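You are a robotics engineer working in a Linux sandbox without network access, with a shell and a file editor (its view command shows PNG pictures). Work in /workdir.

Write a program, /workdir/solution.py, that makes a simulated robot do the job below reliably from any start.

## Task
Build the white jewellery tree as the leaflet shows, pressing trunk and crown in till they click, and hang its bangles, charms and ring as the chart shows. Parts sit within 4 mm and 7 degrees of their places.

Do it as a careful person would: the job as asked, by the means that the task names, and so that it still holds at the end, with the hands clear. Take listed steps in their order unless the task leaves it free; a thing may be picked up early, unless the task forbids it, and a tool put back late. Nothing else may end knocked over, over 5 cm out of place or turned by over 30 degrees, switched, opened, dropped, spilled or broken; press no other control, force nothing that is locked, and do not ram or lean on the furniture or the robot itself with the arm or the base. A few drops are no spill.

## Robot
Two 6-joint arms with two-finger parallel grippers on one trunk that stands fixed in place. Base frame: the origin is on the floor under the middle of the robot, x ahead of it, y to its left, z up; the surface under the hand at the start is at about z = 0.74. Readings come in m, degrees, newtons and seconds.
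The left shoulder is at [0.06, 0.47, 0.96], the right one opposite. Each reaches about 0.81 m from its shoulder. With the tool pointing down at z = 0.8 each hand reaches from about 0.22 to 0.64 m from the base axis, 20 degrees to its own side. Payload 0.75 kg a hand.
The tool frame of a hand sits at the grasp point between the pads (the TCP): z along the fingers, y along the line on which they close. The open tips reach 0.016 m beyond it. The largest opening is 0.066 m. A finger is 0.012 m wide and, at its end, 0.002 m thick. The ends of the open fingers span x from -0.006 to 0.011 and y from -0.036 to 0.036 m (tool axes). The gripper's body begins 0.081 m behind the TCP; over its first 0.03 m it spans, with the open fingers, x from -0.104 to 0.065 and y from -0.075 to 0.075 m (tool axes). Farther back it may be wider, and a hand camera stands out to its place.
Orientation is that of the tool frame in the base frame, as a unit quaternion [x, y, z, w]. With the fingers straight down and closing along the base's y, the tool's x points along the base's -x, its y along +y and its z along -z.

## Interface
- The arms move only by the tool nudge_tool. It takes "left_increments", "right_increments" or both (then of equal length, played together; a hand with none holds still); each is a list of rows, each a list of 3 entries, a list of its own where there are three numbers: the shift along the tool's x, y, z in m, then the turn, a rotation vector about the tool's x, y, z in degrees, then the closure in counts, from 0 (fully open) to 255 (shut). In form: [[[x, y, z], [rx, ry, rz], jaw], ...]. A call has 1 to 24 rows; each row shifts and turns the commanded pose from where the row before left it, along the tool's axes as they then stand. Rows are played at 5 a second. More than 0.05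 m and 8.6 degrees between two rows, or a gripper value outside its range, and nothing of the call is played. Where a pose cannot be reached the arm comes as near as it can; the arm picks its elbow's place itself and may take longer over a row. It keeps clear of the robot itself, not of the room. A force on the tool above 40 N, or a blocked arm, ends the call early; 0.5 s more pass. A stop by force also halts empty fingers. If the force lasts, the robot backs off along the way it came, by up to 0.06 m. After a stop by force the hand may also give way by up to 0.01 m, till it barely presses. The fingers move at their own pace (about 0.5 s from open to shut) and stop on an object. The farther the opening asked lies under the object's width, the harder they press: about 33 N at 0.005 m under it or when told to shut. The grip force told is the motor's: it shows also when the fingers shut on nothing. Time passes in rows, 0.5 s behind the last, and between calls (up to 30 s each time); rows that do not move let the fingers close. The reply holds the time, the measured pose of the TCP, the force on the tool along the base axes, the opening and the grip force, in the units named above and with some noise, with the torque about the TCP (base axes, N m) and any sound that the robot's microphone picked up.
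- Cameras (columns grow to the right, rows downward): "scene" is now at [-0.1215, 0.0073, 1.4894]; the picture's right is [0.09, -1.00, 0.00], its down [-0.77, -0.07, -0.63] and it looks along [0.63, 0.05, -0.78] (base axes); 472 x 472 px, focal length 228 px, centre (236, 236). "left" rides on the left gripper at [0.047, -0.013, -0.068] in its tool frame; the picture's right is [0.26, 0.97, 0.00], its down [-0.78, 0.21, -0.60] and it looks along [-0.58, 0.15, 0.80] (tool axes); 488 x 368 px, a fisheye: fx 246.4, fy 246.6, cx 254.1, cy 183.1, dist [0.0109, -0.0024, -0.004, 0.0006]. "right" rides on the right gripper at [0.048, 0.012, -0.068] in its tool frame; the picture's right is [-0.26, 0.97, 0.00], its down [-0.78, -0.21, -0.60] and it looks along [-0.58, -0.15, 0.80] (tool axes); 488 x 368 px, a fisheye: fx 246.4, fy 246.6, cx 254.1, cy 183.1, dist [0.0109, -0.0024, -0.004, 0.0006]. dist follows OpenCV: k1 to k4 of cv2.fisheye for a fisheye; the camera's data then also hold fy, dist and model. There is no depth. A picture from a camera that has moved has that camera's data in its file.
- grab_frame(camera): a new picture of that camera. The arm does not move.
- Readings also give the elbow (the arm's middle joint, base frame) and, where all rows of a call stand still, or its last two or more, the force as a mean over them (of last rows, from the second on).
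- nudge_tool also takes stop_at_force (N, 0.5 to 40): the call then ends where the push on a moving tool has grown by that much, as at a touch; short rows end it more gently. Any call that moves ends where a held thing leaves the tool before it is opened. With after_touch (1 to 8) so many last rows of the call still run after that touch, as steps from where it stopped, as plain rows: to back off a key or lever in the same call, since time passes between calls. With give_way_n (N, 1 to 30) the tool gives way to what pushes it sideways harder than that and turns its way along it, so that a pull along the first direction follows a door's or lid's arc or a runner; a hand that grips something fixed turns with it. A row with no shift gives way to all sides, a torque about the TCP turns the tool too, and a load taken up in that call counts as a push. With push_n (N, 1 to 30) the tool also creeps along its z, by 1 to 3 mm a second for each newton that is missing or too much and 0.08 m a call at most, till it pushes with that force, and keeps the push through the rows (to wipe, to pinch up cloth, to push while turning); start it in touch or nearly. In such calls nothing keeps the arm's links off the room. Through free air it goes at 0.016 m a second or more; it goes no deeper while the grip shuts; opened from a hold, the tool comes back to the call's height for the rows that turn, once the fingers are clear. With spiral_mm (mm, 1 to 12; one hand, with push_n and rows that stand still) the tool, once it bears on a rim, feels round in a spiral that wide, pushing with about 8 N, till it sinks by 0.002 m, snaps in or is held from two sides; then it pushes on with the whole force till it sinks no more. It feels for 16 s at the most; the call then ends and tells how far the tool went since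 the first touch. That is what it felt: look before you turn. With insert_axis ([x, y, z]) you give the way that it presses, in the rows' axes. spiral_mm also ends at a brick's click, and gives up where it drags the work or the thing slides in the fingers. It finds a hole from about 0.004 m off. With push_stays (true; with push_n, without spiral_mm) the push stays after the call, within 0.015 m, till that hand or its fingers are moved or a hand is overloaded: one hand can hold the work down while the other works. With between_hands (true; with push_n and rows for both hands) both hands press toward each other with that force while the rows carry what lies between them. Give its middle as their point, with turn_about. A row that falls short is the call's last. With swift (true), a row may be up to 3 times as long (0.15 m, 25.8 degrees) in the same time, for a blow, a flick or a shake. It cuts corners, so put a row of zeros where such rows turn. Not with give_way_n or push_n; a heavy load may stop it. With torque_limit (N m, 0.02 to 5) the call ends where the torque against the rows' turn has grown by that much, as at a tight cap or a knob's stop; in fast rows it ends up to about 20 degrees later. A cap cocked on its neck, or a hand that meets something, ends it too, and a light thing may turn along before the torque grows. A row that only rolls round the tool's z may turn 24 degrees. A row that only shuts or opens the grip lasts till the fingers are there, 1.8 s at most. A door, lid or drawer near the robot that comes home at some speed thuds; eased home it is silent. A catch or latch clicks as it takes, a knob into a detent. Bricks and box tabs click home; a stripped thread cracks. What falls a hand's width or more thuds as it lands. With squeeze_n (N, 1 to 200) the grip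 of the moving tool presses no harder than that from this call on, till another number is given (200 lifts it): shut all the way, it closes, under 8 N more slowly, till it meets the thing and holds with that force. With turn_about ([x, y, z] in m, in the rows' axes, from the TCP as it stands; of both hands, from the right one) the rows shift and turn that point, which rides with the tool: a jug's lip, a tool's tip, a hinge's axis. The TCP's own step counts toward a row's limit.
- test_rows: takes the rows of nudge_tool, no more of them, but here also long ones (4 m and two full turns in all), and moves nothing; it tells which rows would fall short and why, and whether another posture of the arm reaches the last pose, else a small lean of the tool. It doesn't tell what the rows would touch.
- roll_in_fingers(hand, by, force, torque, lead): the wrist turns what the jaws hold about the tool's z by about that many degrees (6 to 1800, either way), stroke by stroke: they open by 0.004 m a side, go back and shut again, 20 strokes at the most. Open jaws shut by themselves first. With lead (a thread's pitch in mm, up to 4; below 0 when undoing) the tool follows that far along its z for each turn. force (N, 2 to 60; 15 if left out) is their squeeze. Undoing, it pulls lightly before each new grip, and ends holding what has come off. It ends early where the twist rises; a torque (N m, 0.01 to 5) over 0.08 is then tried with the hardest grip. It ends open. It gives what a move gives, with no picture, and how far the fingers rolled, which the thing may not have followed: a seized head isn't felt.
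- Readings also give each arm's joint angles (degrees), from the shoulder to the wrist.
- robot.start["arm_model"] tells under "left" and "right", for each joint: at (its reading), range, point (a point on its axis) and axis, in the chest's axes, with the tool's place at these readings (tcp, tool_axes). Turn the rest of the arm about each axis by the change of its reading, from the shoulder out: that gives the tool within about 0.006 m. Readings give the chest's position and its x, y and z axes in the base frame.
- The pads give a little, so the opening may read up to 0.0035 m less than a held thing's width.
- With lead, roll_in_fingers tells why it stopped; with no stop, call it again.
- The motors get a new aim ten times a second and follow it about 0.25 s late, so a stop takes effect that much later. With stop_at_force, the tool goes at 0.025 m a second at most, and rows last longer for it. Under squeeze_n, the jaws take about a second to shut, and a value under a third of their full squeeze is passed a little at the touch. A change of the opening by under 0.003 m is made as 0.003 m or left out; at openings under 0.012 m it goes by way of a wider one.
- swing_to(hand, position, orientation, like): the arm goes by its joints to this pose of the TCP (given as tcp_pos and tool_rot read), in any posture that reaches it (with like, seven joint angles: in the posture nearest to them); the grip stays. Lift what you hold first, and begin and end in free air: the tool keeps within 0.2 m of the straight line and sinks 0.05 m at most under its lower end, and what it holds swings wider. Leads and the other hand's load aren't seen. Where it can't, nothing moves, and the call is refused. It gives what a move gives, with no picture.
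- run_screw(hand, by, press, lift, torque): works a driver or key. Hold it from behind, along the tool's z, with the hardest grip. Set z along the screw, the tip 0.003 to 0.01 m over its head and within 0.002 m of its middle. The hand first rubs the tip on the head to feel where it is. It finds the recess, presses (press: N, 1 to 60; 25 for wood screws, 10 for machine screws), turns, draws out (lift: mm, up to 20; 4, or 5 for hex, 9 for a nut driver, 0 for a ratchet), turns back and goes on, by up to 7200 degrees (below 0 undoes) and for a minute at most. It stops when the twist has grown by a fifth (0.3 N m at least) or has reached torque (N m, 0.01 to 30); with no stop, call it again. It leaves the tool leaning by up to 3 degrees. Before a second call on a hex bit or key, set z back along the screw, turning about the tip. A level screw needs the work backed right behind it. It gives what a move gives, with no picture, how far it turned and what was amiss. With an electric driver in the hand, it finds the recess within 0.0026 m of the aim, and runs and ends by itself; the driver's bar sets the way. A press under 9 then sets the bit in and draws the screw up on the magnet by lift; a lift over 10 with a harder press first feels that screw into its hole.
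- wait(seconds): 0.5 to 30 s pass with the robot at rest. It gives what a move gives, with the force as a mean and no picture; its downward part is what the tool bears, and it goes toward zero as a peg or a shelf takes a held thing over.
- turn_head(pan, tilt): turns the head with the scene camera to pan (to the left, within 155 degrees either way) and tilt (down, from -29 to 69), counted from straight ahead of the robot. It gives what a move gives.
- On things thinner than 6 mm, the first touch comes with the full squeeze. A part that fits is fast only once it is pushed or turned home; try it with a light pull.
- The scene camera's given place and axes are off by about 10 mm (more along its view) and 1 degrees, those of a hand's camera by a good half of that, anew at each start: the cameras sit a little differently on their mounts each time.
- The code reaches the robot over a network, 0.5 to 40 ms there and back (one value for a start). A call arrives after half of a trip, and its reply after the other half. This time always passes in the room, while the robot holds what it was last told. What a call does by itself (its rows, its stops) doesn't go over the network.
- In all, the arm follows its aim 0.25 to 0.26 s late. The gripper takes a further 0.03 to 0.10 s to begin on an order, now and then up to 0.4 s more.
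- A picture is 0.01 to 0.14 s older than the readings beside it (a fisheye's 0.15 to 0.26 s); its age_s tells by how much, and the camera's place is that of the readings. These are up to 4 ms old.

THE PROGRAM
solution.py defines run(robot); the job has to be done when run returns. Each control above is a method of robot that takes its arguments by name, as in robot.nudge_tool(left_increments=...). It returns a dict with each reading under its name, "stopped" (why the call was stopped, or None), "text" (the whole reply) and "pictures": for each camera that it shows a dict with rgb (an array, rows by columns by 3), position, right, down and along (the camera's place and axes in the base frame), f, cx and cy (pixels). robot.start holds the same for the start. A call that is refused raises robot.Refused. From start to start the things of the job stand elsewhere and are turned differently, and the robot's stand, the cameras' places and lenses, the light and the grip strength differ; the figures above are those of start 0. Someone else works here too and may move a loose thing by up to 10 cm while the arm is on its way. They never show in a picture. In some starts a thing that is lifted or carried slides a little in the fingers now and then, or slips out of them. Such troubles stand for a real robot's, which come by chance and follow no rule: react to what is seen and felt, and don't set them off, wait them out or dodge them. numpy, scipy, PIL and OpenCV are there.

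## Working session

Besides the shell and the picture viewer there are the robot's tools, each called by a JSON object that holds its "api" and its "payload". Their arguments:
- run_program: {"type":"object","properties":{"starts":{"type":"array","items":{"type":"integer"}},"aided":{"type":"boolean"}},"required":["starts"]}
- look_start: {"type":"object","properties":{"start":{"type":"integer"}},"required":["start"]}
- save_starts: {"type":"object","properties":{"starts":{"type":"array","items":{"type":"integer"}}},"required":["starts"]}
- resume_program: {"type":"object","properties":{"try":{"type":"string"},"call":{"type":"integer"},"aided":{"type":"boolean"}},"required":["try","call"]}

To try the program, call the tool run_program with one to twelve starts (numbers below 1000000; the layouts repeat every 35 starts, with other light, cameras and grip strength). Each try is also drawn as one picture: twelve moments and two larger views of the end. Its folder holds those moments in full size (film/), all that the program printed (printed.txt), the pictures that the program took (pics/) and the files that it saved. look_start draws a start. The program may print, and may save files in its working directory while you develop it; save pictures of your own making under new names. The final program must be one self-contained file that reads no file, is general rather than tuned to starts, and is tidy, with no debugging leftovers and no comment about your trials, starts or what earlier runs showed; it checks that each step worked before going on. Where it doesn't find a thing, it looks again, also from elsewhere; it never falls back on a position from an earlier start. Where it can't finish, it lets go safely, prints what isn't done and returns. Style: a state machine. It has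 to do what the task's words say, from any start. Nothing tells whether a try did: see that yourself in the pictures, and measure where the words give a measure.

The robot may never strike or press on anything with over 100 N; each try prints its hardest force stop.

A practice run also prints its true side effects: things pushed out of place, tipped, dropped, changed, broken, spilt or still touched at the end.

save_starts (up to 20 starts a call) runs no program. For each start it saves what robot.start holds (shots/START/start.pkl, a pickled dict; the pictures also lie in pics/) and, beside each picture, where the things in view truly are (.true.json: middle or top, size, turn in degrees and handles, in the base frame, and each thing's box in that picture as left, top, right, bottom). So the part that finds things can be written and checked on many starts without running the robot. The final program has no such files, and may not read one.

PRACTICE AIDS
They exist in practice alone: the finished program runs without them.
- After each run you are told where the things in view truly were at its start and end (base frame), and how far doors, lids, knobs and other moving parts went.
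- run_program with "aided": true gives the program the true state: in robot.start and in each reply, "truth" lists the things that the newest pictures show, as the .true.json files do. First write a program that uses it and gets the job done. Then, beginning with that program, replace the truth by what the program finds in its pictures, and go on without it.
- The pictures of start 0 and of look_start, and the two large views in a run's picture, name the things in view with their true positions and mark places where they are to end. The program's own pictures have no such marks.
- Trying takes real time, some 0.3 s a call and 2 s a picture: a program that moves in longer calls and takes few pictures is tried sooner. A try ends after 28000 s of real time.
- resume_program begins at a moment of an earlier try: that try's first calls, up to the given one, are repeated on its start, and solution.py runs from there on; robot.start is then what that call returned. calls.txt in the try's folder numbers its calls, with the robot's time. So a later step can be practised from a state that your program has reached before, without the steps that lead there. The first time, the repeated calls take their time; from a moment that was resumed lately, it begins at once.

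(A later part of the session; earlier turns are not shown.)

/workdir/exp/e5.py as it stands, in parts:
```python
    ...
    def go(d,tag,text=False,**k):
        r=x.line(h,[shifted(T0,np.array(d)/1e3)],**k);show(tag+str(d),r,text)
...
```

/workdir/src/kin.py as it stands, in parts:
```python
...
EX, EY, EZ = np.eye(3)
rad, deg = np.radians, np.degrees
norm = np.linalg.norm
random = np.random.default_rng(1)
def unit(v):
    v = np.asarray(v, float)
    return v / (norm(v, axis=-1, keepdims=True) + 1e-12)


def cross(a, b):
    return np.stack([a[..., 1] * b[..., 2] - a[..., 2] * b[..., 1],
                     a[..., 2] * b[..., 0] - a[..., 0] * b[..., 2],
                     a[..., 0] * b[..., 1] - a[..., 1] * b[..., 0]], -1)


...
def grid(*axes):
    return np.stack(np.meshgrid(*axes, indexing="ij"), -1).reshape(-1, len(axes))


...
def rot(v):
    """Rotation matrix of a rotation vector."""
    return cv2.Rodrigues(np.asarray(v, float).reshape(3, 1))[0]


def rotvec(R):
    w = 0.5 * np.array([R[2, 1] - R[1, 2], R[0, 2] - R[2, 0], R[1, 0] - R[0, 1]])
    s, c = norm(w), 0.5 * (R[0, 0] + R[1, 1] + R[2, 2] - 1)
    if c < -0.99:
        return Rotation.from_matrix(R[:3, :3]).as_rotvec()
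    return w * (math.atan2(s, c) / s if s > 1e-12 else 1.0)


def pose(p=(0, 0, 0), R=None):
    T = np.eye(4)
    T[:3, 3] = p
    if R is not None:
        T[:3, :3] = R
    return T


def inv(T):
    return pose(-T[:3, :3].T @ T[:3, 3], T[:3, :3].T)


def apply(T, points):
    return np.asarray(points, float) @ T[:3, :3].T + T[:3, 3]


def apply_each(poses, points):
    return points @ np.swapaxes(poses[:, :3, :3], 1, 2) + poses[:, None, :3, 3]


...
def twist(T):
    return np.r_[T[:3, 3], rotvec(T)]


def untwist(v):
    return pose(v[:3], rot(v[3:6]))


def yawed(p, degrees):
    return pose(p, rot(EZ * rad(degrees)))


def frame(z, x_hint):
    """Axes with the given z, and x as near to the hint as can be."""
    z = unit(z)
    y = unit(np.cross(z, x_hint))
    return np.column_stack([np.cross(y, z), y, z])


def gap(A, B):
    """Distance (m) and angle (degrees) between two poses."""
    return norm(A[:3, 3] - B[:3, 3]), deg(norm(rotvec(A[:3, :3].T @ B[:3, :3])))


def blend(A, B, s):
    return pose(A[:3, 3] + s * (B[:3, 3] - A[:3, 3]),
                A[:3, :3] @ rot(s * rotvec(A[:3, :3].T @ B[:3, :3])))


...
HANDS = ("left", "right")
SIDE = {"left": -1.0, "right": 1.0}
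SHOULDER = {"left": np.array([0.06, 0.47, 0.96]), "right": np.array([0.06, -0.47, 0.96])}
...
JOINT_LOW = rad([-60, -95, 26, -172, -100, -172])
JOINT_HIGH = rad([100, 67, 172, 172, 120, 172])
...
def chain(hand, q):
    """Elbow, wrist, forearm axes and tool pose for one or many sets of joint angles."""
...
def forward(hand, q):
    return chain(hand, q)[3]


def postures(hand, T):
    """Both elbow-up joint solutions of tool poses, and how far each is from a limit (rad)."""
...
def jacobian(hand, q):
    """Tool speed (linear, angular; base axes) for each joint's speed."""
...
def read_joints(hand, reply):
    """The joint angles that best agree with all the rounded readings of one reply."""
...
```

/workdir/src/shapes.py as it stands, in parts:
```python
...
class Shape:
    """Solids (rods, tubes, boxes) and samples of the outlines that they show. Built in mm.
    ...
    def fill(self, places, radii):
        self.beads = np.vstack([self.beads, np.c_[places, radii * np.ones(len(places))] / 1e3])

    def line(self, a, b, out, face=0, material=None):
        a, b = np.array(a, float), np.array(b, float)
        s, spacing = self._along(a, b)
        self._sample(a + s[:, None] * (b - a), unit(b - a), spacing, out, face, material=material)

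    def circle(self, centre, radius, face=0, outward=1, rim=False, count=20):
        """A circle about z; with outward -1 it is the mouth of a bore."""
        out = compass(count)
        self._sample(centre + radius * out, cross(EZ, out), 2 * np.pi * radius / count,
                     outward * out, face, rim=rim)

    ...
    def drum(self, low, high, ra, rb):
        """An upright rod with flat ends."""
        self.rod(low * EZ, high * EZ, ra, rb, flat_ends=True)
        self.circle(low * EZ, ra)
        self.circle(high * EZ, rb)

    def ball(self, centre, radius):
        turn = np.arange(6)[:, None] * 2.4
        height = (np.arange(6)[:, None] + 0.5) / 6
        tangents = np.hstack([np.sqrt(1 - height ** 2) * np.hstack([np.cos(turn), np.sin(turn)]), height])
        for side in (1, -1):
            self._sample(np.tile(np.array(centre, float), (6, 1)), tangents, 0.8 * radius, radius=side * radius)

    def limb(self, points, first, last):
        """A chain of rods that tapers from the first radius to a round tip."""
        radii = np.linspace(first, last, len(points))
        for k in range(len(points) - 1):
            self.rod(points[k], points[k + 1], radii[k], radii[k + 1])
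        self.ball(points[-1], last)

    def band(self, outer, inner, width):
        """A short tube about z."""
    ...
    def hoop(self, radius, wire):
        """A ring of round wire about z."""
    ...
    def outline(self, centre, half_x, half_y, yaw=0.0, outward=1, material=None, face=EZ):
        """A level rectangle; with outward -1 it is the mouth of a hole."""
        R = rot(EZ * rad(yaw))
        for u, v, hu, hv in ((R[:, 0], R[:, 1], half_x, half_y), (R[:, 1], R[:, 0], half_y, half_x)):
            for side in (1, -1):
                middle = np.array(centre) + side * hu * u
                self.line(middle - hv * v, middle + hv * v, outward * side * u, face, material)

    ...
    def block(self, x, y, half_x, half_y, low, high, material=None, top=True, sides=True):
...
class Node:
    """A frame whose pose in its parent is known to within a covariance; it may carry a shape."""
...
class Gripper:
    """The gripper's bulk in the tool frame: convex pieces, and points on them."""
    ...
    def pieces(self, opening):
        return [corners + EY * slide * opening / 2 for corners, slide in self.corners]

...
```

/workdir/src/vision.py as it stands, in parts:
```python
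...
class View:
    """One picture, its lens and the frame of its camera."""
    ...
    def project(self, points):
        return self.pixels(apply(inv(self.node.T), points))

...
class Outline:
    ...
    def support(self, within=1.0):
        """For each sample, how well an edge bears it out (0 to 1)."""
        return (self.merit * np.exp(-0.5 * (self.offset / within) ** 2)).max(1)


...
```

View /workdir/tmp/a.png

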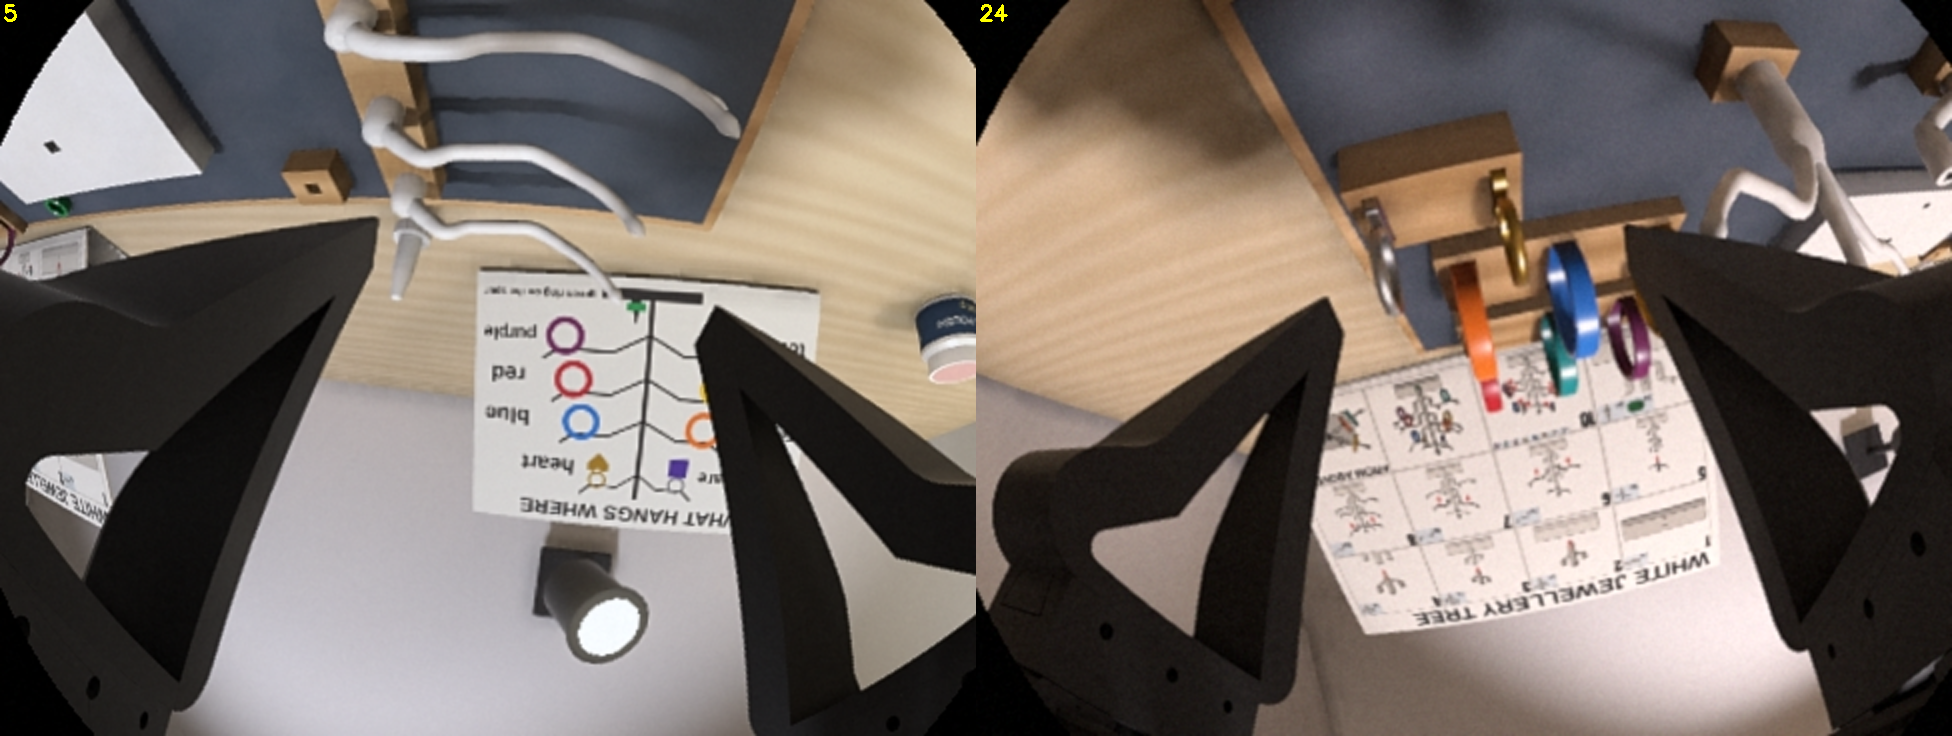

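```bash
cd /workdir; cat > src/parts.py <<'E'


# ------------------------------------------------------ the kit (sizes in mm)

TABLE = 0.74

# Length, radius, turn of the arms, half sides of the peg and of the socket; long to short.
TRUNKS = ((90.5, 11.0, 24, (4.3, 5.9), (4.12, 5.63)),
          (75.5, 10.26, -26, (3.7, 5.3), (3.59, 4.91)),
          (60.5, 9.5, 22, (3.2, 4.7), (3.06, 4.26)))
CUP_REACH, CUP_DROP, CROWN_TURN = 38, 16, -32
# Outward and upward places along each bough; the third and fourth bound its dip.
BOUGHS = (((10.1, 23.4), (42.0, 32.0), (65.6, 28.4), (93.2, 28.8), (103.8, 35.0), (118.3, 46.2), (128.3, 58.1)),
          ((9.6, 23.9), (31.0, 32.0), (46.9, 28.3), (74.9, 28.8), (89.6, 37.6), (101.1, 46.8), (110.4, 60.4)),
          ((10.8, 23.5), (20.4, 30.8), (31.1, 27.8), (59.3, 28.5), (73.5, 37.2), (84.6, 46.8), (94.3, 60.2)))
TWIGS = ((((0.9, 103.4, 35.8), (8.1, 132.8, 40.2)), ((-1.7, 28.6, 31.1), (-4.7, 32.5, 52.5))),
         (((1.8, 87.1, 35.5), (7.9, 113.7, 41.4)),), ())
CROWN_ARM = ((0, 31.0), (12.4, 52.8), (28.7, 65.4), (41.9, 63.0), (57.6, 63.7), (71.1, 74.6), (76.7, 82.1))
HEART = ((13.0, -16.0), (13.0, -29.0), (0, -44.0))
SQUARE = ((13.0, -16.0), (13.0, -44.0), (0, -44.0))
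# Place and half side of the wooden holders for the trunks, the crown and the spur.
HOLDERS = ((-115, 130, 15.7), (-115, 20, 15.0), (-115, -85, 14.6), (-105, -205, 14.0), (125, 160, 14.0))
HOLDER_TOP, MAT_TOP = 26.2, 11
FOOT_PLACE = (55.3, 0, 32.6)


def tray_shape():
    shape = Shape(WOOD, 5)
    shape.box(0, 0, 160, 370, 0, MAT_TOP)
    shape.outline((0, 0, MAT_TOP), 152.9, 363.0, outward=-1)
    for x, y, half in HOLDERS:
        shape.block(x, y, half, half, MAT_TOP, HOLDER_TOP)
    shape.block(2.6, 215.3, 130.6, 13.0, MAT_TOP, 26.5)
    shape.block(28.4, -267, 33.6, 65.8, MAT_TOP, 22.2)
    shape.block(120.4, -267, 33.4, 65.8, MAT_TOP, 22.0)
    shape.block(-61.8, -322.6, 21.3, 31.2, MAT_TOP, 32.5)
    return shape


def foot_shape():
    shape = Shape(WHITE, 3)
    shape.block(-15, 0, 60.3, 102.7, -22, 0, sides=False)
    shape.outline((0, 0, 0), 4.78, 6.41, outward=-1)
    shape.outline((-55, 0, 0), 3.61, 3.73, outward=-1)
    return shape


def trunk_shape(length, radius, turn, peg, socket):
    shape = Shape()
    shape.drum(0, length, radius, radius - 0.38)
    shape.outline((0, 0, length), *socket, outward=-1)
    shape.peg(*peg, 14.4)
    for side in (1, -1):
        out = side * rot(EZ * rad(turn))[:, 1]
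        cup, bend = CUP_REACH * out + (length - CUP_DROP) * EZ, 25.0 * out + (length - 43.6) * EZ
        shape.rod(cup, cup - 18 * EZ, 8.14, flat_ends=True)
        shape.rod(cup - 18 * EZ, cup - 24 * EZ, 8.14, 5.25)
        shape.circle(cup, 8.14, EZ)
        shape.outline(cup, 3.5, 3.5, turn, -1)
        shape.rod((length - 52.1) * EZ, bend, 4.97)
        shape.rod(bend, cup - 21.3 * EZ, 4.99)
    return shape


def crown_shape():
    shape = Shape()
    shape.rod((0, 0, 0), (0, 0, 32), 8.35, 8.5, flat_ends=True)
    shape.circle(np.zeros(3), 8.35)
    shape.rod((0, 0, 32), (0, 0, 85), 4.32, 2.74)
    shape.limb([(0, 0, 85), (0, 0, 109.8)], 2.74, 2.34)
    shape.peg(2.7, 4.0, 14.0)
    for side in (1, -1):
        out = side * rot(EZ * rad(CROWN_TURN))[:, 1]
        shape.limb([r * out + z * EZ for r, z in CROWN_ARM], 3.29, 1.79)
        shape.limb([(0, 0, 71.3), (-6.2 * side, 11.8 * side, 99.1)], 1.5, 1.8)
    return shape


def bough_shape(spine, twigs):
    shape = Shape()
    shape.rod((0, 0, 0), (0, 0, 13), 7.58, 7.29, flat_ends=True)
    shape.circle(np.zeros(3), 7.58)
    shape.ball((0, 0, 13.1), 6.88)
    shape.peg(3.3, 3.3, 12.0)
    shape.limb([(0, 0, 13.1)] + [(0, y, z) for y, z in spine], 4.04, 2.0)
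    for twig in twigs:
        shape.limb(twig, 1.6, 1.8)
    return shape


def spur_shape():
    shape = Shape()
    shape.drum(0, 7.0, 11.5, 11.5)
    shape.rod((0, 0, 7), (0, 0, 30), 7.2, 6.0)
    shape.limb([(0, 0, 30), (0, 0, 46.5)], 6.0, 3.3)
    shape.peg(3.3, 3.3, 12.0)
    return shape


def bangle_shape(colour):
    shape = Shape(colour)
    shape.band(32.5, 29.3, 12.0)
    return shape


def ring_shape():
    shape = Shape(GREEN)
    shape.band(12.5, 9.3, 10.0)
    return shape


def charm_shape(metal, plate):
    shape = Shape(metal)
    shape.hoop(14.4, 1.6)
    shape.box(0, -24, 12, 7, -2, 2)
    shape.fill(grid(np.linspace(-11, 11, 5), np.linspace(-42, -19, 5), [0]), 2)
    for side in (1, -1):
        for a, b in itertools.pairwise(np.array([(side * x, y, 0) for x, y in plate])):
            shape.line(a, b, side * unit(cross(EZ, b - a)), material=ANY)
    return shape


# ------------------------------------------------------------------- grasps

GRASP = np.dtype([("T", float, (4, 4)), ("width", float), ("cost", float)])


def pinches(centre, closing, toward, tilts, width, cost, depths=(8, 4)):
    """Tool poses that close along a direction on a place (mm), tilted about that direction."""
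    tilt, side, depth = grid(rad(tilts), (1, -1), depths).T[..., None]
    y, z = side * closing, np.cos(tilt) * toward + np.sin(tilt) * cross(closing, toward)
    x = cross(y, z)
    grasps = np.zeros(len(x), GRASP)
    place = np.divide(centre, 1e3) - PAD_MIDDLE * x - (FINGER_TIP - depth / 1e3) * z
    grasps["T"][:, :3], grasps["T"][:, 3, 3] = np.stack([x, y, z, place], -1), 1
    grasps["width"], grasps["cost"] = width / 1e3, cost + 1.5 * (depth[:, 0] != depths[0])
    return grasps


def round_pinches(centre, axis, up, width, cost, depths=(8, 4)):
    """Grasps across a round stretch, from all sides; some of them close exactly level."""
    level = unit(cross(axis, up + [1e-3, 2e-3, 3e-3]))
    tilts = [tilt for tilt in range(-150, 151, 15) if abs(tilt) >= 30]
    return np.concatenate([pinches(centre, rot(axis * turn) @ level, -axis, tilts, width, cost, depths)
                           for turn in rad(np.arange(0, 180, 15))])


def rim_pinches(radius, width, cost, depths):
    """Grasps on both faces of a ring's rim."""
    return np.concatenate([pinches(radius * out, EZ, -out, (-40, -20, 0, 20, 40), width, cost, depths)
                           for out in compass(24)])


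def wall_pinches(radius, wall, cost):
    """Grasps on the inside and outside of a band's wall."""
    return np.concatenate([pinches(radius * out + 2 * end, out, -end, (-45, -20, 0, 20, 45), wall, cost, (5,))
                           for out in compass(24) for end in (EZ, -EZ)])


def turns_about_z(count, overturned=False):
    turns = [yawed((0, 0, 0), 360 * k / count) for k in range(count)]
    return np.array(turns + [T @ pose(R=rot(np.pi * EX)) for T in turns] * overturned)


def mm(*values):
    return np.array(values, float) / 1e3


class Part(Node):
    """A loose part: how it may be gripped, where the kit keeps it and where it has to go.

    The seat is its final pose on its support; the way is the list of offsets from there
    (in the support's axes) through which it is brought in.
    """

    symmetries = turns_about_z(1)
    peg, press, clicks = 0.0, 0, False

    def __init__(self, name, shape, slot, support, seat, way):
        super().__init__(np.eye(4), shape)
        self.name, self.slot, self.support, self.seat, self.way = name, slot, support, seat, np.array(way)
        self.found = self.placed = False

    @property
    def goal(self):
        return self.support.T @ self.seat

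    def nearest_turn(self, T):
        """The one of the equivalent forms of a pose that is nearest to the part's own."""
        forms = T @ self.symmetries
        return forms[np.einsum("nij,ij->n", forms[:, :3, :3], self.T[:3, :3]).argmax()]


class Trunk(Part):
    symmetries = turns_about_z(2)
    peg, press, clicks = 0.0145, 28, True

    def __init__(self, name, size, support, height):
        self.length, self.radius, self.turn = TRUNKS[size][:3]
        super().__init__(name, trunk_shape(*TRUNKS[size]), pose(mm(*HOLDERS[size][:2], HOLDER_TOP)),
                         support, pose(mm(0, 0, height)), [mm(0, 0, 26), mm(0, 0, 0)])

    def grasps(self, up):
        return np.concatenate([round_pinches(z * EZ, EZ, up, 2 * self.radius, z / 60)
                               for z in np.linspace(14, self.length - 10, 4)])


class Crown(Part):
    symmetries = turns_about_z(2)
    peg, press, clicks = 0.0145, 28, True

    def __init__(self, support):
        super().__init__("crown", crown_shape(), pose(mm(*HOLDERS[3][:2], HOLDER_TOP)),
                         support, pose(mm(0, 0, support.length)), [mm(0, 0, 26), mm(0, 0, 0)])

    def grasps(self, up):
        out = rot(EZ * rad(CROWN_TURN))[:, 1]
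        return np.concatenate([round_pinches(z * EZ, EZ, up, width, cost)
                               for z, width, cost in ((13, 16.8, 0), (23, 16.8, 0.2), (60, 7, 3))]
                              + [round_pinches(r * out + 63 * EZ, out, up, 5.5, 5) for r in (-50, 50)])


class Bough(Part):
    peg, press = 0.012, 10

    def __init__(self, name, size, rank, support, side):
        self.spine = np.array(BOUGHS[size])
        cup = yawed(mm(0, 0, support.length - CUP_DROP), support.turn + 90 * (1 + SIDE[side]))
        super().__init__(name, bough_shape(BOUGHS[size], TWIGS[size]),
                         pose(mm(-114 + 46.8 * rank, 215.7, 26.7), rot(-rad(4) * EX)),
                         support, cup @ pose(mm(0, CUP_REACH, 0)), [mm(0, 0, 22), mm(0, 0, 0)])

    def grasps(self, up):
        dip = np.r_[0, self.spine[2:4].mean(0)]
        return np.concatenate([round_pinches(10 * EZ, EZ, up, 14.8, 0), round_pinches(dip, EY, up, 6.4, 3)])


class Spur(Part):
    symmetries = turns_about_z(4)
    peg, press = 0.012, 10

    def __init__(self, foot):
        super().__init__("spur", spur_shape(), pose(mm(*HOLDERS[4][:2], HOLDER_TOP)),
                         foot, pose(mm(-55, 0, 0)), [mm(0, 0, 22), mm(0, 0, 0)])

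    def grasps(self, up):
        return np.concatenate([round_pinches(z * EZ, EZ, up, width, cost)
                               for z, width, cost in ((5, 23, 1), (20, 13, 0), (36, 10, 2))])


class Ring(Part):
    symmetries = turns_about_z(24, overturned=True)

    def __init__(self, spur):
        super().__init__("green ring", ring_shape(), None, spur, pose(mm(0, 0, 12)),
                         [mm(0, 0, 52), mm(0, 0, 28), mm(0, 0, 5)])

    def grasps(self, up):
        return np.concatenate([round_pinches(z * EZ, EZ, up, 25, 0, (6, 4)) for z in (-4, 0, 4)]
                              + [rim_pinches(11, 10, 2, (4,))])


class Bangle(Part):
    symmetries = turns_about_z(24, overturned=True)

    def __init__(self, name, colour, slot, bough):
        (dip, height), tip = bough.spine[2:4].mean(0), bough.spine[-1, 0]
        upright = rot(np.pi / 2 * EX)
        super().__init__(name, bangle_shape(colour), pose(mm(*slot, 43.4), upright),
                         bough, pose(mm(0, dip, height - 26), upright),
                         [mm(2, tip - dip + 26, 44), mm(2, tip - dip - 8, 42), mm(0, 0, 24), mm(0, 0, 2)])

    def grasps(self, up):
        return np.concatenate([rim_pinches(31, 12, 0, (6,)), wall_pinches(31, 3.2, 1.5)])


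class Charm(Part):
    symmetries = np.array([np.eye(4), pose(R=rot(np.pi * EY))])

    def __init__(self, name, metal, plate, slot, crown, side):
        arm, upright = yawed((0, 0, 0), CROWN_TURN + 90 * (1 + SIDE[side])), rot(np.pi / 2 * EX)
        super().__init__(name, charm_shape(metal, plate), pose(mm(*slot, 55), upright),
                         crown, arm @ pose(mm(0, 50, 53), upright),
                         apply(arm, [mm(0, 42, 31), mm(0, 26, 28), mm(0, 12, 15), mm(0, 0, 8), mm(0, 0, 2)]))

    def grasps(self, up):
        return np.concatenate([rim_pinches(14.4, 3.2, 0.5, (4,)),
                               pinches((0, -31, 0), EZ, EY, range(-120, 121, 15), 4, 0, (3,))])


def kit(foot):
    """All the parts in the leaflet's order, each bound for its place on the chart."""
    sizes, trunks = ("long", "medium", "short"), []
    for size, word in enumerate(sizes):
        trunks.append(Trunk(word + " trunk", size, *((trunks[-1], trunks[-1].length) if trunks else (foot, 0))))
    crown, spur = Crown(trunks[-1]), Spur(foot)
    boughs = {(word, side): Bough(f"{word} {side} bough", size, 2 * size + k, trunks[size], side)
              for size, word in enumerate(sizes) for k, side in enumerate(("right", "left"))}
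    bangles = [Bangle(name + " bangle", colour, slot, boughs[place]) for name, colour, slot, place in (
        ("teal", TEAL, (120, -267), ("long", "left")), ("purple", PURPLE, (120, -215), ("long", "right")),
        ("yellow", YELLOW, (28, -215), ("medium", "left")), ("red", RED, (120, -319), ("medium", "right")),
        ("orange", ORANGE, (28, -319), ("short", "left")), ("blue", BLUE, (28, -267), ("short", "right")))]
    charms = [Charm("square charm", SILVER, SQUARE, (-62, -345), crown, "left"),
              Charm("heart charm", GOLD, HEART, (-62, -300), crown, "right")]
    return trunks + [crown] + list(boughs.values()) + [spur, Ring(spur)] + bangles + charms
E
cat > src/arm.py <<'E'


# ------------------------------------------------------------------ an arm

class Setback(Exception):
    """A step has not worked; the state machine decides how to go on."""


PARKED = rad([-15, -20, 95, 0, 80, 0])
FRICTION_LEAD = rad([[-0.2, 0.15], [-2.4, 0.0], [-0.9, 0.9]])


class Arm:
    """Drives one arm, and learns from its camera where the tool truly is.

    The errors are those of the arm's stand (6), of its joint readings (6), of the tool
    in the present posture (6) and of the camera's mount (6), kept by a Kalman filter.
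    """

    PLAY = slice(12, 18)
    SPREAD = np.r_[mm(15, 15, 3), rad([0.4, 0.4, 0.6]), rad([1, 1, 1, 2.5, 2, 2.5]),
                   mm(0.5, 0.5, 0.5), rad([0.15] * 3), mm(0.3, 0.5, 0.3), rad([0.2] * 3)]

    def __init__(self, robot, hand):
        self.robot, self.hand, self.gripper = robot, hand, Gripper(hand)
        self.errors, self.cov = np.zeros(24), np.diag(self.SPREAD ** 2)
        self.mount, self.balance = MOUNT[hand], np.ones(3)
        self.tool, self.held, self.jaw = Node(np.eye(4)), None, 0
        self.q = read_joints(hand, robot.start)
        self.aim, self.heading, self.leads = self.q.copy(), np.zeros(3), FRICTION_LEAD.copy()
        self.read(robot.start)

    # What the readings mean

    def read(self, reply):
        q = read_joints(self.hand, reply)
        fade = np.ones(24)
        fade[self.PLAY] = 0.98 * math.exp(-norm(q - self.q) / 0.8)
        self.errors *= fade
        self.cov = self.cov * np.outer(fade, fade) + np.diag((1 - fade ** 2) * self.SPREAD ** 2)
        self.q, self.reply, self.opening = q, reply, reply[self.hand + "_opening"]
        self.tool.local = self.tool_at(q)

    def _stand(self, errors):
        return pose(SHOULDER[self.hand]) @ untwist(errors) @ pose(-SHOULDER[self.hand])

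    def tool_at(self, q, errors=None):
        errors = self.errors if errors is None else errors
        return self._stand(errors) @ forward(self.hand, q + errors[6:12]) @ untwist(errors[self.PLAY])

    def camera(self, errors=None):
        errors = self.errors if errors is None else errors
        return self.tool_at(self.q, errors) @ untwist(errors[18:]) @ self.mount

    def camera_slopes(self):
        back = inv(self.camera())
        return np.array([twist(back @ self.camera(self.errors + step)) / 1e-5 for step in 1e-5 * np.eye(24)]).T

    def camera_node(self):
        node, slopes = Node(self.camera()), self.camera_slopes()
        node.cov = slopes @ self.cov @ slopes.T
        return node

    def learn(self, seen, seen_cov):
        """Take in the camera pose that a picture has shown, fitted with camera_node as its prior."""
        for _ in range(2):
            slopes = self.camera_slopes()
            expected = slopes @ self.cov @ slopes.T
            gain = self.cov @ slopes.T @ np.linalg.inv(expected)
            self.errors += gain @ twist(inv(self.camera()) @ seen)
        values, vectors = np.linalg.eigh(self.cov - gain @ (expected - seen_cov) @ gain.T)
        self.cov = vectors * np.maximum(values, 1e-9) @ vectors.T
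        self.tool.local = self.tool_at(self.q)

    def solve(self, T):
        """Joint readings of both postures for true tool poses, and their room to the limits."""
        q, room = postures(self.hand, inv(self._stand(self.errors)) @ T @ inv(untwist(self.errors[self.PLAY])))
        return q - self.errors[6:12], room

    def follow(self, poses):
        """The joint path through tool poses, keeping the present posture."""
        path = [self.q]
        for choices in self.solve(np.array(poses))[0]:
            choices = path[-1] + (choices - path[-1] + np.pi) % (2 * np.pi) - np.pi
            path.append(choices[norm(choices - path[-1], axis=1).argmin()])
        return path[1:]

    def links(self, q):
        """Beads that fill the forearm and the wrist."""
        elbow, wrist, _, T = chain(self.hand, q + self.errors[6:12])
        centres = np.stack([elbow + s * (wrist - elbow) for s in np.linspace(0, 1, 8)]
                           + [wrist + 0.035 * T[..., :3, 2]], -2)
        return np.concatenate([apply(self._stand(self.errors), centres), np.full(centres.shape[:-1] + (1,), 0.055)], -1)

    def beads(self):
        hand = self.gripper.beads(self.opening)
        return np.vstack([np.c_[apply(self.tool.T, hand[:, :3]), hand[:, 3] + 0.002], self.links(self.q)])

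    # Moving

    def nudge(self, rows, **options):
        try:
            self.read(self.robot.nudge_tool(**{self.hand + "_increments": rows}, **options))
        except self.robot.Refused as refusal:
            raise Setback(f"a move of the {self.hand} arm was refused: {refusal}") from None
        return self.reply

    def still(self, count):
        return [[[0, 0, 0], [0, 0, 0], self.jaw]] * count

    def ease(self):
        """Put the commanded pose where the tool is, so that it no longer presses."""
        T = forward(self.hand, self.q)
        self.aim, self.heading = self.q.copy(), np.zeros(3)
        try:
            self.read(self.robot.swing_to(hand=self.hand, position=T[:3, 3].tolist(),
                                          orientation=Rotation.from_matrix(T[:3, :3]).as_quat().tolist(),
                                          like=list(self.reply[self.hand + "_joint angles"])))
        except self.robot.Refused as refusal:
            raise Setback(f"the {self.hand} arm could not be eased: {refusal}") from None

    def play(self, aims, rest=0, **options):
        """Command joint aims in turn, in rows that keep within the limits."""
        rows = []
        for aim in aims:
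            distance, angle = gap(forward(self.hand, self.aim), forward(self.hand, aim))
            poses = forward(self.hand, np.linspace(self.aim, aim, 2 + int(max(distance / 0.046, angle / 8))))
            steps = [twist(inv(A) @ B) for A, B in itertools.pairwise(poses)]
            rows += [[step[:3].tolist(), deg(step[3:]).tolist(), self.jaw] for step in steps]
            self.aim = np.array(aim)
        rows += self.still(rest)
        for first in range(0, len(rows), 24):
            stopped = self.nudge(rows[first:first + 24], **options)["stopped"]
            if stopped:
                self.ease()
                raise Setback(stopped)
        if np.abs(self.q - self.aim)[[0, 1, 2, 4]].max() > rad(12):
            self.ease()
            raise Setback(f"the {self.hand} arm has not followed its path")

    def travel(self, path, pace=0.035, rest=1):
        """Go through joint waypoints, leading each big joint by what its friction takes."""
        aims, lead, turned = [], np.r_[(self.aim - self.q)[:3], 0, 0, 0], self.q[:3].copy()
        for a, b in itertools.pairwise([self.q] + list(path)):
            distance, angle = np.sum([gap(*pair) for pair in itertools.pairwise(self.tool_at(np.linspace(a, b, 5)))], 0)
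            count = 1 + int(max(distance / pace, angle / 7.5, deg(np.abs(b - a).max()) / 12))
            for q in np.linspace(a, b, count + 1)[1:]:
                for j in range(3):
                    if abs(q[j] - turned[j]) > rad(0.1):
                        self.heading[j], turned[j] = np.sign(q[j] - turned[j]), q[j]
                        lead[j] = self.leads[j, int(self.heading[j] > 0)]
                aims.append(q + lead)
        self.play(aims, rest)
        self._note_leads(np.abs(self.heading), 0.5)

    def _note_leads(self, driven, share):
        for j in np.flatnonzero(driven):
            k = int(self.heading[j] > 0)
            seen = np.clip((self.aim - self.q)[j] - FRICTION_LEAD[j, k], -rad(1.5), rad(1.5)) + FRICTION_LEAD[j, k]
            self.leads[j, k] += share * (seen - self.leads[j, k])

    def settle(self, target, within=0.001, point=None, tries=5):
        """Correct until a point that rides with the tool is where the target pose puts it."""
        point = np.zeros(3) if point is None else apply(inv(self.tool.T), point)
        for attempt in range(tries + 1):
            T = self.tool.T
            miss = np.r_[apply(target, point) - apply(T, point), 0.035 * rotvec(target[:3, :3] @ T[:3, :3].T)]
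            if attempt == tries or (norm(miss[:3]) < within and norm(miss[3:]) < max(within, 0.0008)):
                return norm(miss[:3])
            J = jacobian(self.hand, self.q + self.errors[6:12])
            J = np.vstack([J[:3] + cross(J[3:].T, T[:3, :3] @ point).T, 0.035 * J[3:]])
            options = []
            for shoulder, elbow in itertools.product((0, 1), repeat=2):
                A = J * [1, shoulder, elbow, 1, 1, 1]
                step = np.linalg.solve(A.T @ A + 5e-5 * np.eye(6), A.T @ miss)
                reversals = np.sum((np.sign(step[1:3]) != self.heading[1:]) * [shoulder, elbow])
                options.append((norm(A @ step - miss) + 5e-4 * reversals + 1e-4 * (shoulder + elbow), step))
            step = min(options, key=lambda option: option[0])[1]
            before, lead, driven = self.q, self.aim - self.q, np.abs(step[:3]) > rad(0.02)
            for j in np.flatnonzero(driven & (np.sign(step[:3]) != self.heading)):
                self.heading[j] = np.sign(step[j])
                lead[j] += 0.8 * (self.leads[j, int(step[j] > 0)] - lead[j])
            if attempt:
                lead[:3] += stuck * driven * self.heading * rad([0.04, 0.15, 0.15])
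            self.play([self.q + step + np.clip(lead, -rad(4.5), rad(4.5))], rest=1)
            stuck = driven & ((self.q - before)[:3] * self.heading < 0.25 * np.abs(step[:3]))
            self._note_leads(driven & ~stuck, 0.5)

    def glide(self, target, within=None, point=None, pace=0.012):
        """Move the tool in a straight line; with a tolerance, settle there."""
        start = self.tool.T
        count = 1 + int(gap(start, target)[0] / pace)
        self.travel(self.follow([blend(start, target, (k + 1) / count) for k in range(count)]), 1.2 * pace)
        return self.settle(target, within, point) if within else None

    def set_jaws(self, opening, rest=3, **options):
        self.jaw = int(np.clip(round(255 * (1 - opening / FULL_OPENING)), 0, 255))
        if rest:
            self.nudge(self.still(rest), **options)


# --------------------------------------------------------------- free space

class Space:
    """What one arm has to keep clear of: beads, boxes and the table."""

    FAR = 0.03

    def __init__(self, arm, beads, boxes, load=None):
        self.arm, self.beads, self.boxes = arm, beads, boxes
        self.load = np.zeros((0, 4)) if load is None else load
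        groups = [beads[beads[:, 3] < 0.005], beads[(beads[:, 3] >= 0.005) & (beads[:, 3] < 0.02)],
                  beads[beads[:, 3] >= 0.02]]
        self.trees = [(cKDTree(group[:, :3]), np.r_[group[:, 3], 0]) for group in groups if len(group)]

    def _from_boxes(self, points):
        distance = points[..., 2] - TABLE
        for back, half, top in self.boxes:
            low = points[..., 2] < top + 0.09
            out = np.abs(apply(back, points[low])) - half
            distance[low] = np.minimum(distance[low], np.maximum(np.maximum(out[:, 0], out[:, 1]), out[:, 2]))
        return distance

    def around(self, points, radii):
        """The least room around each set of beads."""
        distance = self._from_boxes(points)
        for tree, sizes in self.trees:
            nearest, index = tree.query(points, distance_upper_bound=np.max(radii) + sizes.max() + self.FAR)
            distance = np.minimum(distance, nearest - sizes[index])
        return (distance - radii).min(-1)

    def hand_room(self, tools, opening):
        """The room around the gripper at each of some tool poses."""
        room, hand = [], self.arm.gripper.beads(opening)
        for T in np.array_split(tools, 1 + len(tools) // 200):
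            least = (self._from_boxes(apply_each(T, hand[:, :3])) - hand[:, 3]).min(1)
            local = np.float32(self.beads[:, :3]) @ np.float32(T[:, :3, :3]) - np.float32(T[:, None, :3, 3] @ T[:, :3, :3])
            out = np.abs(local - np.float32([-0.023, 0, -0.075])) - np.float32([0.093, 0.078, 0.094])
            i, k = np.nonzero(np.maximum(np.maximum(out[..., 0], out[..., 1]), out[..., 2]) < self.beads[:, 3] + self.FAR)
            np.minimum.at(least, i, self.arm.gripper.distance(local[i, k], opening) - self.beads[k, 3])
            room.append(least)
        return np.minimum(np.concatenate(room), self.FAR)

    def room(self, q, opening=None):
        """The room around the arm, the gripper and its load in each of some postures."""
        tools, links = self.arm.tool_at(q), self.arm.links(q)
        room = np.minimum(self.hand_room(tools, self.arm.opening if opening is None else opening),
                          self.around(links[..., :3], links[..., 3]))
        if len(self.load):
            room = np.minimum(room, self.around(apply_each(tools, self.load[:, :3]), self.load[:, 3]))
        return room

    def route(self, goal):
        """Joint waypoints to a goal through a lazily checked road map; None where there is no way."""
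        levers, ends = np.array([0.65, 0.65, 0.45, 0.15, 0.2, 0.08]), np.array([self.arm.q, goal])
        end_room = self.room(ends)
        for margin, count in ((0.025, 0), (0.025, 70), (0.02, 200), (0.01, 300)):
            def free(q):
                near_ends = end_room - 0.002 + 0.2 * norm((q[:, None] - ends) * levers, axis=2)
                return self.room(q) > np.minimum(margin, near_ends.min(1))

            between = ends[0] + np.clip(random.uniform(-0.6, 1.6, (count, 1)), 0, 1) * (ends[1] - ends[0])
            detours = rad(random.normal([-8, -22, 8, 0, 0, 0], [16, 16, 22, 15, 25, 20], (count, 6)))
            stops = np.clip(between + random.uniform(0.1, 1.3, (count, 1)) * detours, JOINT_LOW, JOINT_HIGH)
            stops = np.vstack([ends, stops[free(stops)]]) if count else ends
            lengths = norm((stops[:, None] - stops) * levers, axis=2) + 0.03
            checked = set()
            for _ in range(1 + count):
                before, way = dijkstra(lengths, indices=0, return_predecessors=True)[1], [1]
                if before[1] < 0:
                    break
                while way[0]:
                    way.insert(0, before[way[0]])
                for a, b in set(itertools.pairwise(way)) - checked:
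                    if free(np.linspace(stops[a], stops[b], 3 + int(lengths[a, b] / 0.015))[1:-1]).all():
                        checked.add((a, b))
                    else:
                        lengths[a, b] = lengths[b, a] = 0
                if checked.issuperset(itertools.pairwise(way)):
                    return list(stops[way[1:]])
        return None
E
cat > tmp/lib.py <<'E'
import pickle,sys,time,json,os,glob
SRC=open('/workdir/src/ORDER').read().split()
for f in SRC: exec(compile(open(f'/workdir/src/{f}.py').read(),f'/workdir/src/{f}.py','exec'))
exec(open('/workdir/exp/draw.py').read())
def loadpics(run):
    L=pickle.load(open(run+'/log.pkl','rb'));out=[];last=None
    for e in L:
        if 'left_tcp_pos' in e['rep']: last=e
        if e['name']=='grab_frame':
            c,p=list(e['rep']['pictures'].items())[0]; out.append(dict(cam=c,pic=p,rep=last['rep']))
    return out
E
cat > exp/draw.py <<'E'
U=np.repeat([1e3,57.2958],3)
def ortho(v,z,x,y,res,org=(0,0),g=0.02):
    xs=np.arange(x[1],x[0],-res);ys=np.arange(y[1],y[0],-res)
    P=grid(xs+org[0],ys+org[1],[z]).reshape(len(xs),len(ys),3)
    uv=v.project(P).astype('f');im=cv2.remap(v.raw,uv,None,cv2.INTER_CUBIC).clip(0,255).astype('u1')[...,::-1].copy()
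    return im
def draw(v,outs,s=2,label='',mask=False):
    im=v.raw[...,::-1].astype('u1')
    if mask: im[v.depth<1,0]=160
    im=cv2.resize(im,None,fx=s,fy=s,interpolation=cv2.INTER_CUBIC)
    for o in outs:
        if o.view is not v: continue
        sup=o.support() if hasattr(o,'merit') else np.ones(len(o.uv))
        for (u,w),k in zip(o.uv,sup):
            x,y=int((u+.5)*s),int((w+.5)*s);im[max(y-1,0):y+1,max(x-1,0):x+1]=(0,255,0) if k>0.4 else (0,0,255)
    cv2.putText(im,label,(3,20),0,0.6,(0,255,255),2);return im
def sheet(ims,name='tmp/a.png',W=2000):
    h=max(i.shape[0] for i in ims);w=max(i.shape[1] for i in ims);c=max(1,min(len(ims),W//w));r=-(-len(ims)//c)
    M=np.zeros((h*r,w*c,3),'u1')
    for k,i in enumerate(ims): M[k//c*h:k//c*h+i.shape[0],k%c*w:k%c*w+i.shape[1]]=i
    cv2.imwrite(name,M)
np.set_printoptions(suppress=True,linewidth=170,precision=2)
E
echo "kin shapes vision parts arm" > src/ORDER
cat > tmp/t.py <<'E'
exec(open('tmp/lib.py').read())
P=loadpics('runs/007_start13');M=pickle.load(open('tmp/m13.pkl','rb'));ims=[]
t=time.time();G={h:Gripper(h) for h in HANDS};print(time.time()-t,len(G['left'].points),len(G['left'].planes))
for i in (34,36,38,35,37,39):
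    p=P[i];T={h:forward(h,read_joints(h,p['rep'])) for h in HANDS}
    v=View(p['pic'],Node(T['left']@M['left']) if p['cam']=='left' else None)
    c=apply(T['right'],[-0.02,0,-.1]);e=v.node.T[:3,3];R=frame(c-e,np.cross(c-e,EZ));n=640;hf=.17;a=np.linspace(-hf,hf,n);Q=c+a[None,:,None]*R[:,0]+a[:,None,None]*R[:,1]
    im=cv2.remap(v.raw,v.project(Q).astype('f'),None,cv2.INTER_CUBIC)[...,::-1];im=(np.clip(im/150.,0,1)**.7*255).astype('u1').copy()
    for pc in G['right'].pieces(.066):
        L=(apply(T['right'],pc)-e)@R;uv=L[:,:2]/L[:,2:]*norm(c-e)/hf*n/2+n/2
        cv2.polylines(im,[cv2.convexHull(uv.astype('i4'))],True,(0,255,0))
    ims.append(im)
sheet(ims)
E
python3 tmp/t.py
```

```text
0.07501053810119629 415 58
```

View /workdir/tmp/a.png

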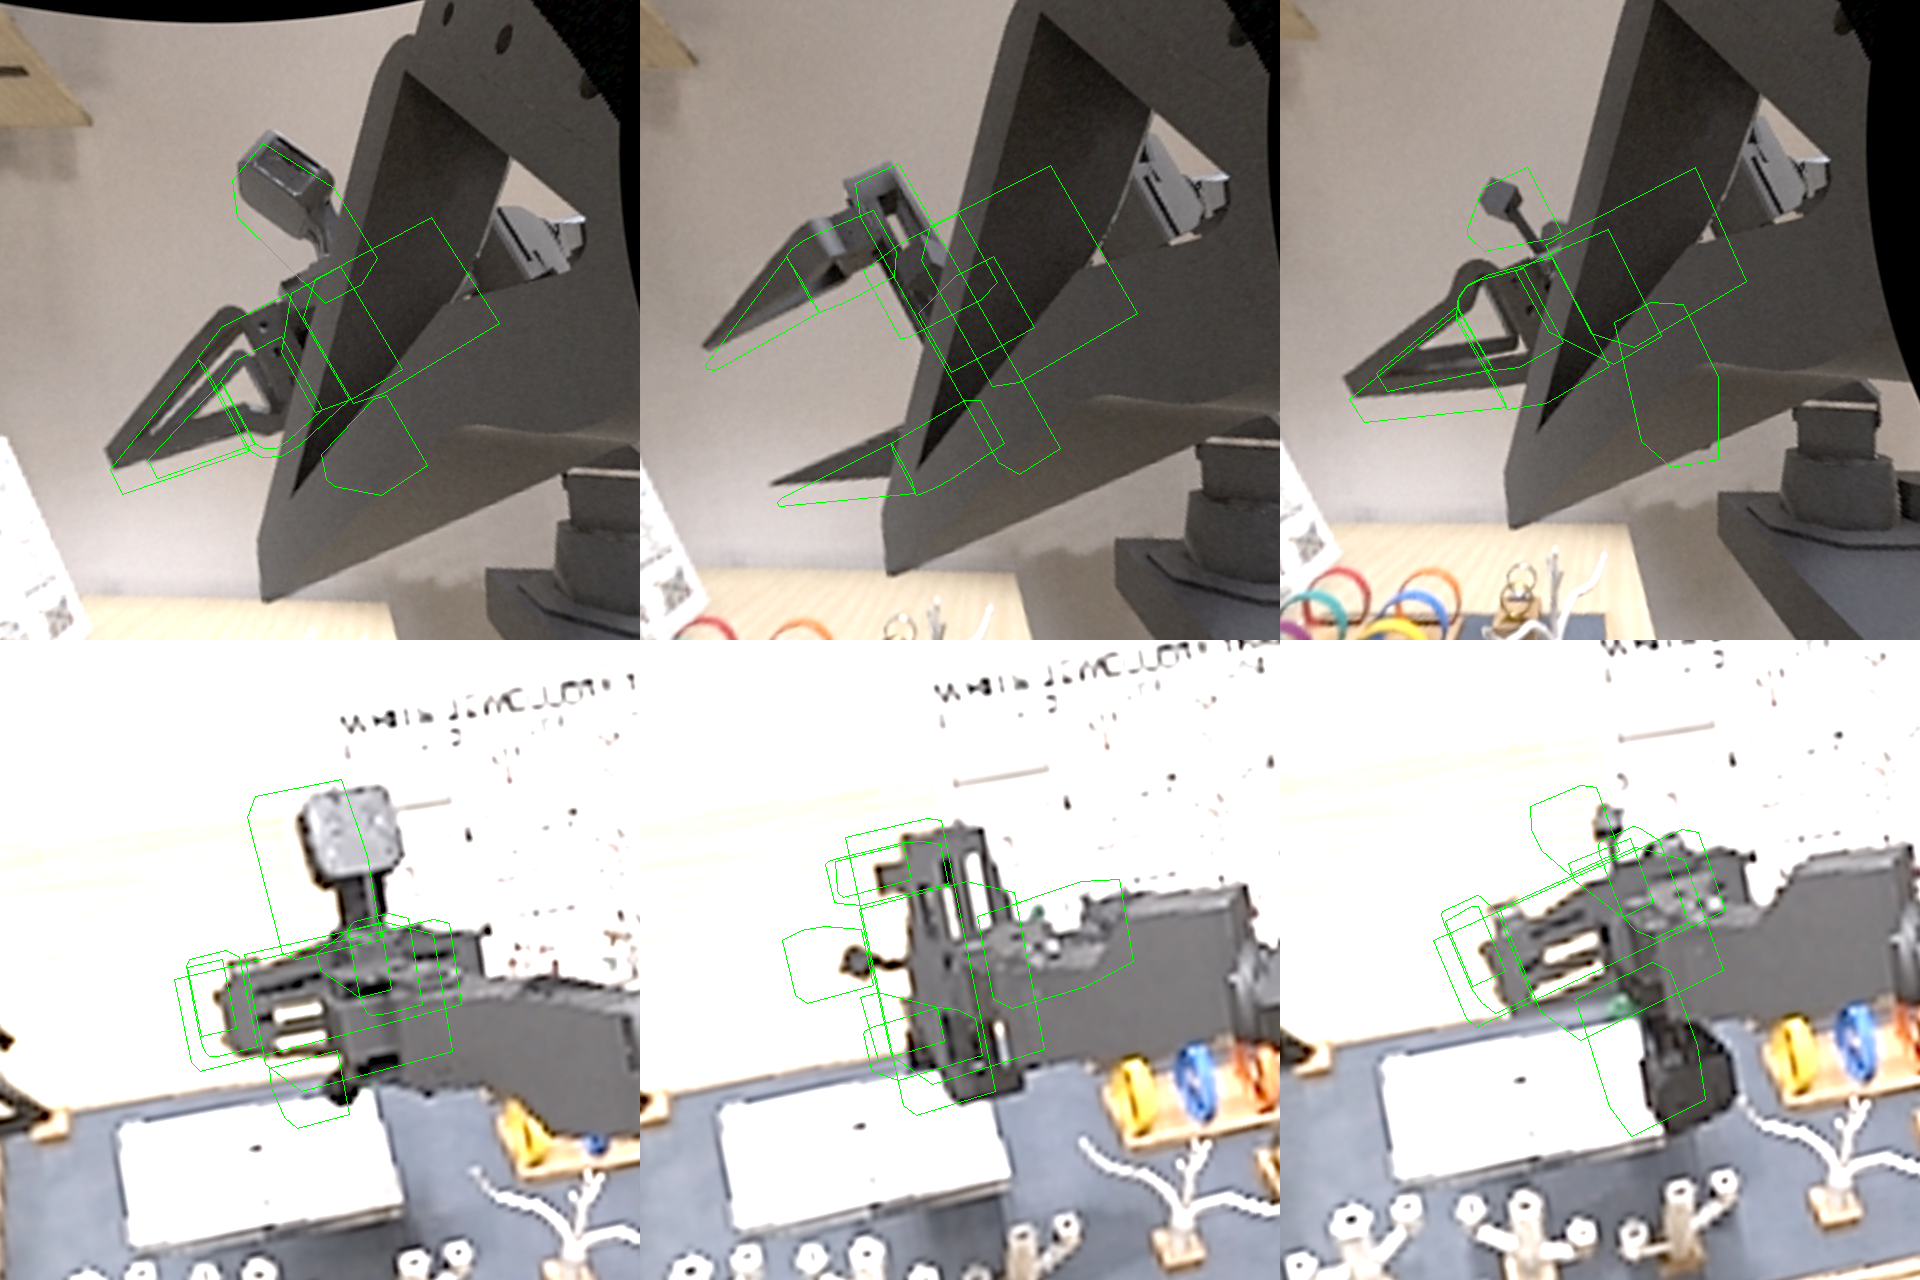

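```bash
cd /workdir; wc -l src/*.py; cat src/ORDER
sed -n 1,200p src/vision.py | grep -n "def \|class " ; python3 - <<'E'
import pickle,numpy as np
for i in (0,1,2,3,5,9,20,70):
    s=pickle.load(open(f'/workdir/shots/{i}/start.pkl','rb'));print(i,s['left_tcp_pos'],s['right_tcp_pos'],s['head pan, tilt'],s['pictures']['scene']['position'],round(s['pictures']['scene']['f']),s['chest position'])
E
```

```text
  281 src/arm.py
  192 src/kin.py
  305 src/parts.py
  269 src/shapes.py
  263 src/vision.py
 1310 total
kin shapes vision parts arm
9:def likeness(rgb, material):
30:def sample_image(image, uv):
41:class View:
44:    def __init__(self, picture, node=None, balance=(1, 1, 1)):
60:    def set_balance(self, balance):
64:    def cover(self, corners):
78:    def pixels(self, local):
88:    def project(self, points):
91:    def rays(self, uv):
102:    def on_plane(self, uv, z):
106:    def cells(self, uv):
111:    def shows(self, uv, distance):
115:    def oriented(self, blur):
133:class Outline:
136:    def __init__(self, view, body, occluders):
166:    def find_edges(self, reach, most=4):
186:    def slopes(self, node):
195:    def support(self, within=1.0):
200:def assign(offset, merit, moved, spread):
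0 [0.3618, 0.2979, 1.0066] [0.3486, -0.0615, 1.0037] [4.9, 50.8] [-0.1215  0.0073  1.4894] 228 [0.0001, 0.0001, 0.9598]
1 [0.3213, 0.2681, 1.0803] [0.3412, -0.0955, 1.042] [3.3, 57.4] [-0.1294  0.0044  1.48  ] 239 [0.0002, -0.0002, 0.9601]
2 [0.4658, 0.3335, 0.9926] [0.3443, -0.0801, 1.0008] [-3.9, 49.6] [-0.1201 -0.0059  1.4911] 189 [0.0, 0.0, 0.9602]
3 [0.4137, 0.4095, 1.0073] [0.3522, -0.0283, 0.9661] [2.6, 49.3] [-0.1196  0.0039  1.4917] 216 [0.0, -0.0003, 0.9602]
5 [0.3325, 0.3066, 1.0692] [0.3513, -0.0381, 0.9662] [-1.3, 42.4] [-0.1125 -0.0021  1.5026] 188 [0.0002, 0.0001, 0.9602]
9 [0.3938, 0.347, 1.093] [0.2885, -0.0281, 1.0388] [-4.0, 44.6] [-0.1149 -0.0064  1.4989] 180 [-0.0001, 0.0001, 0.9601]
20 [0.344, 0.2389, 1.0557] [0.3476, -0.0669, 1.0005] [-6.4, 53.7] [-0.1252 -0.0093  1.485 ] 188 [-0.0001, 0.0, 0.9601]
70 [0.3706, 0.3428, 1.0154] [0.29, 0.0017, 1.0393] [9.8, 57.3] [-0.1303  0.0133  1.4801] 191 [0.0, -0.0001, 0.9601]
```

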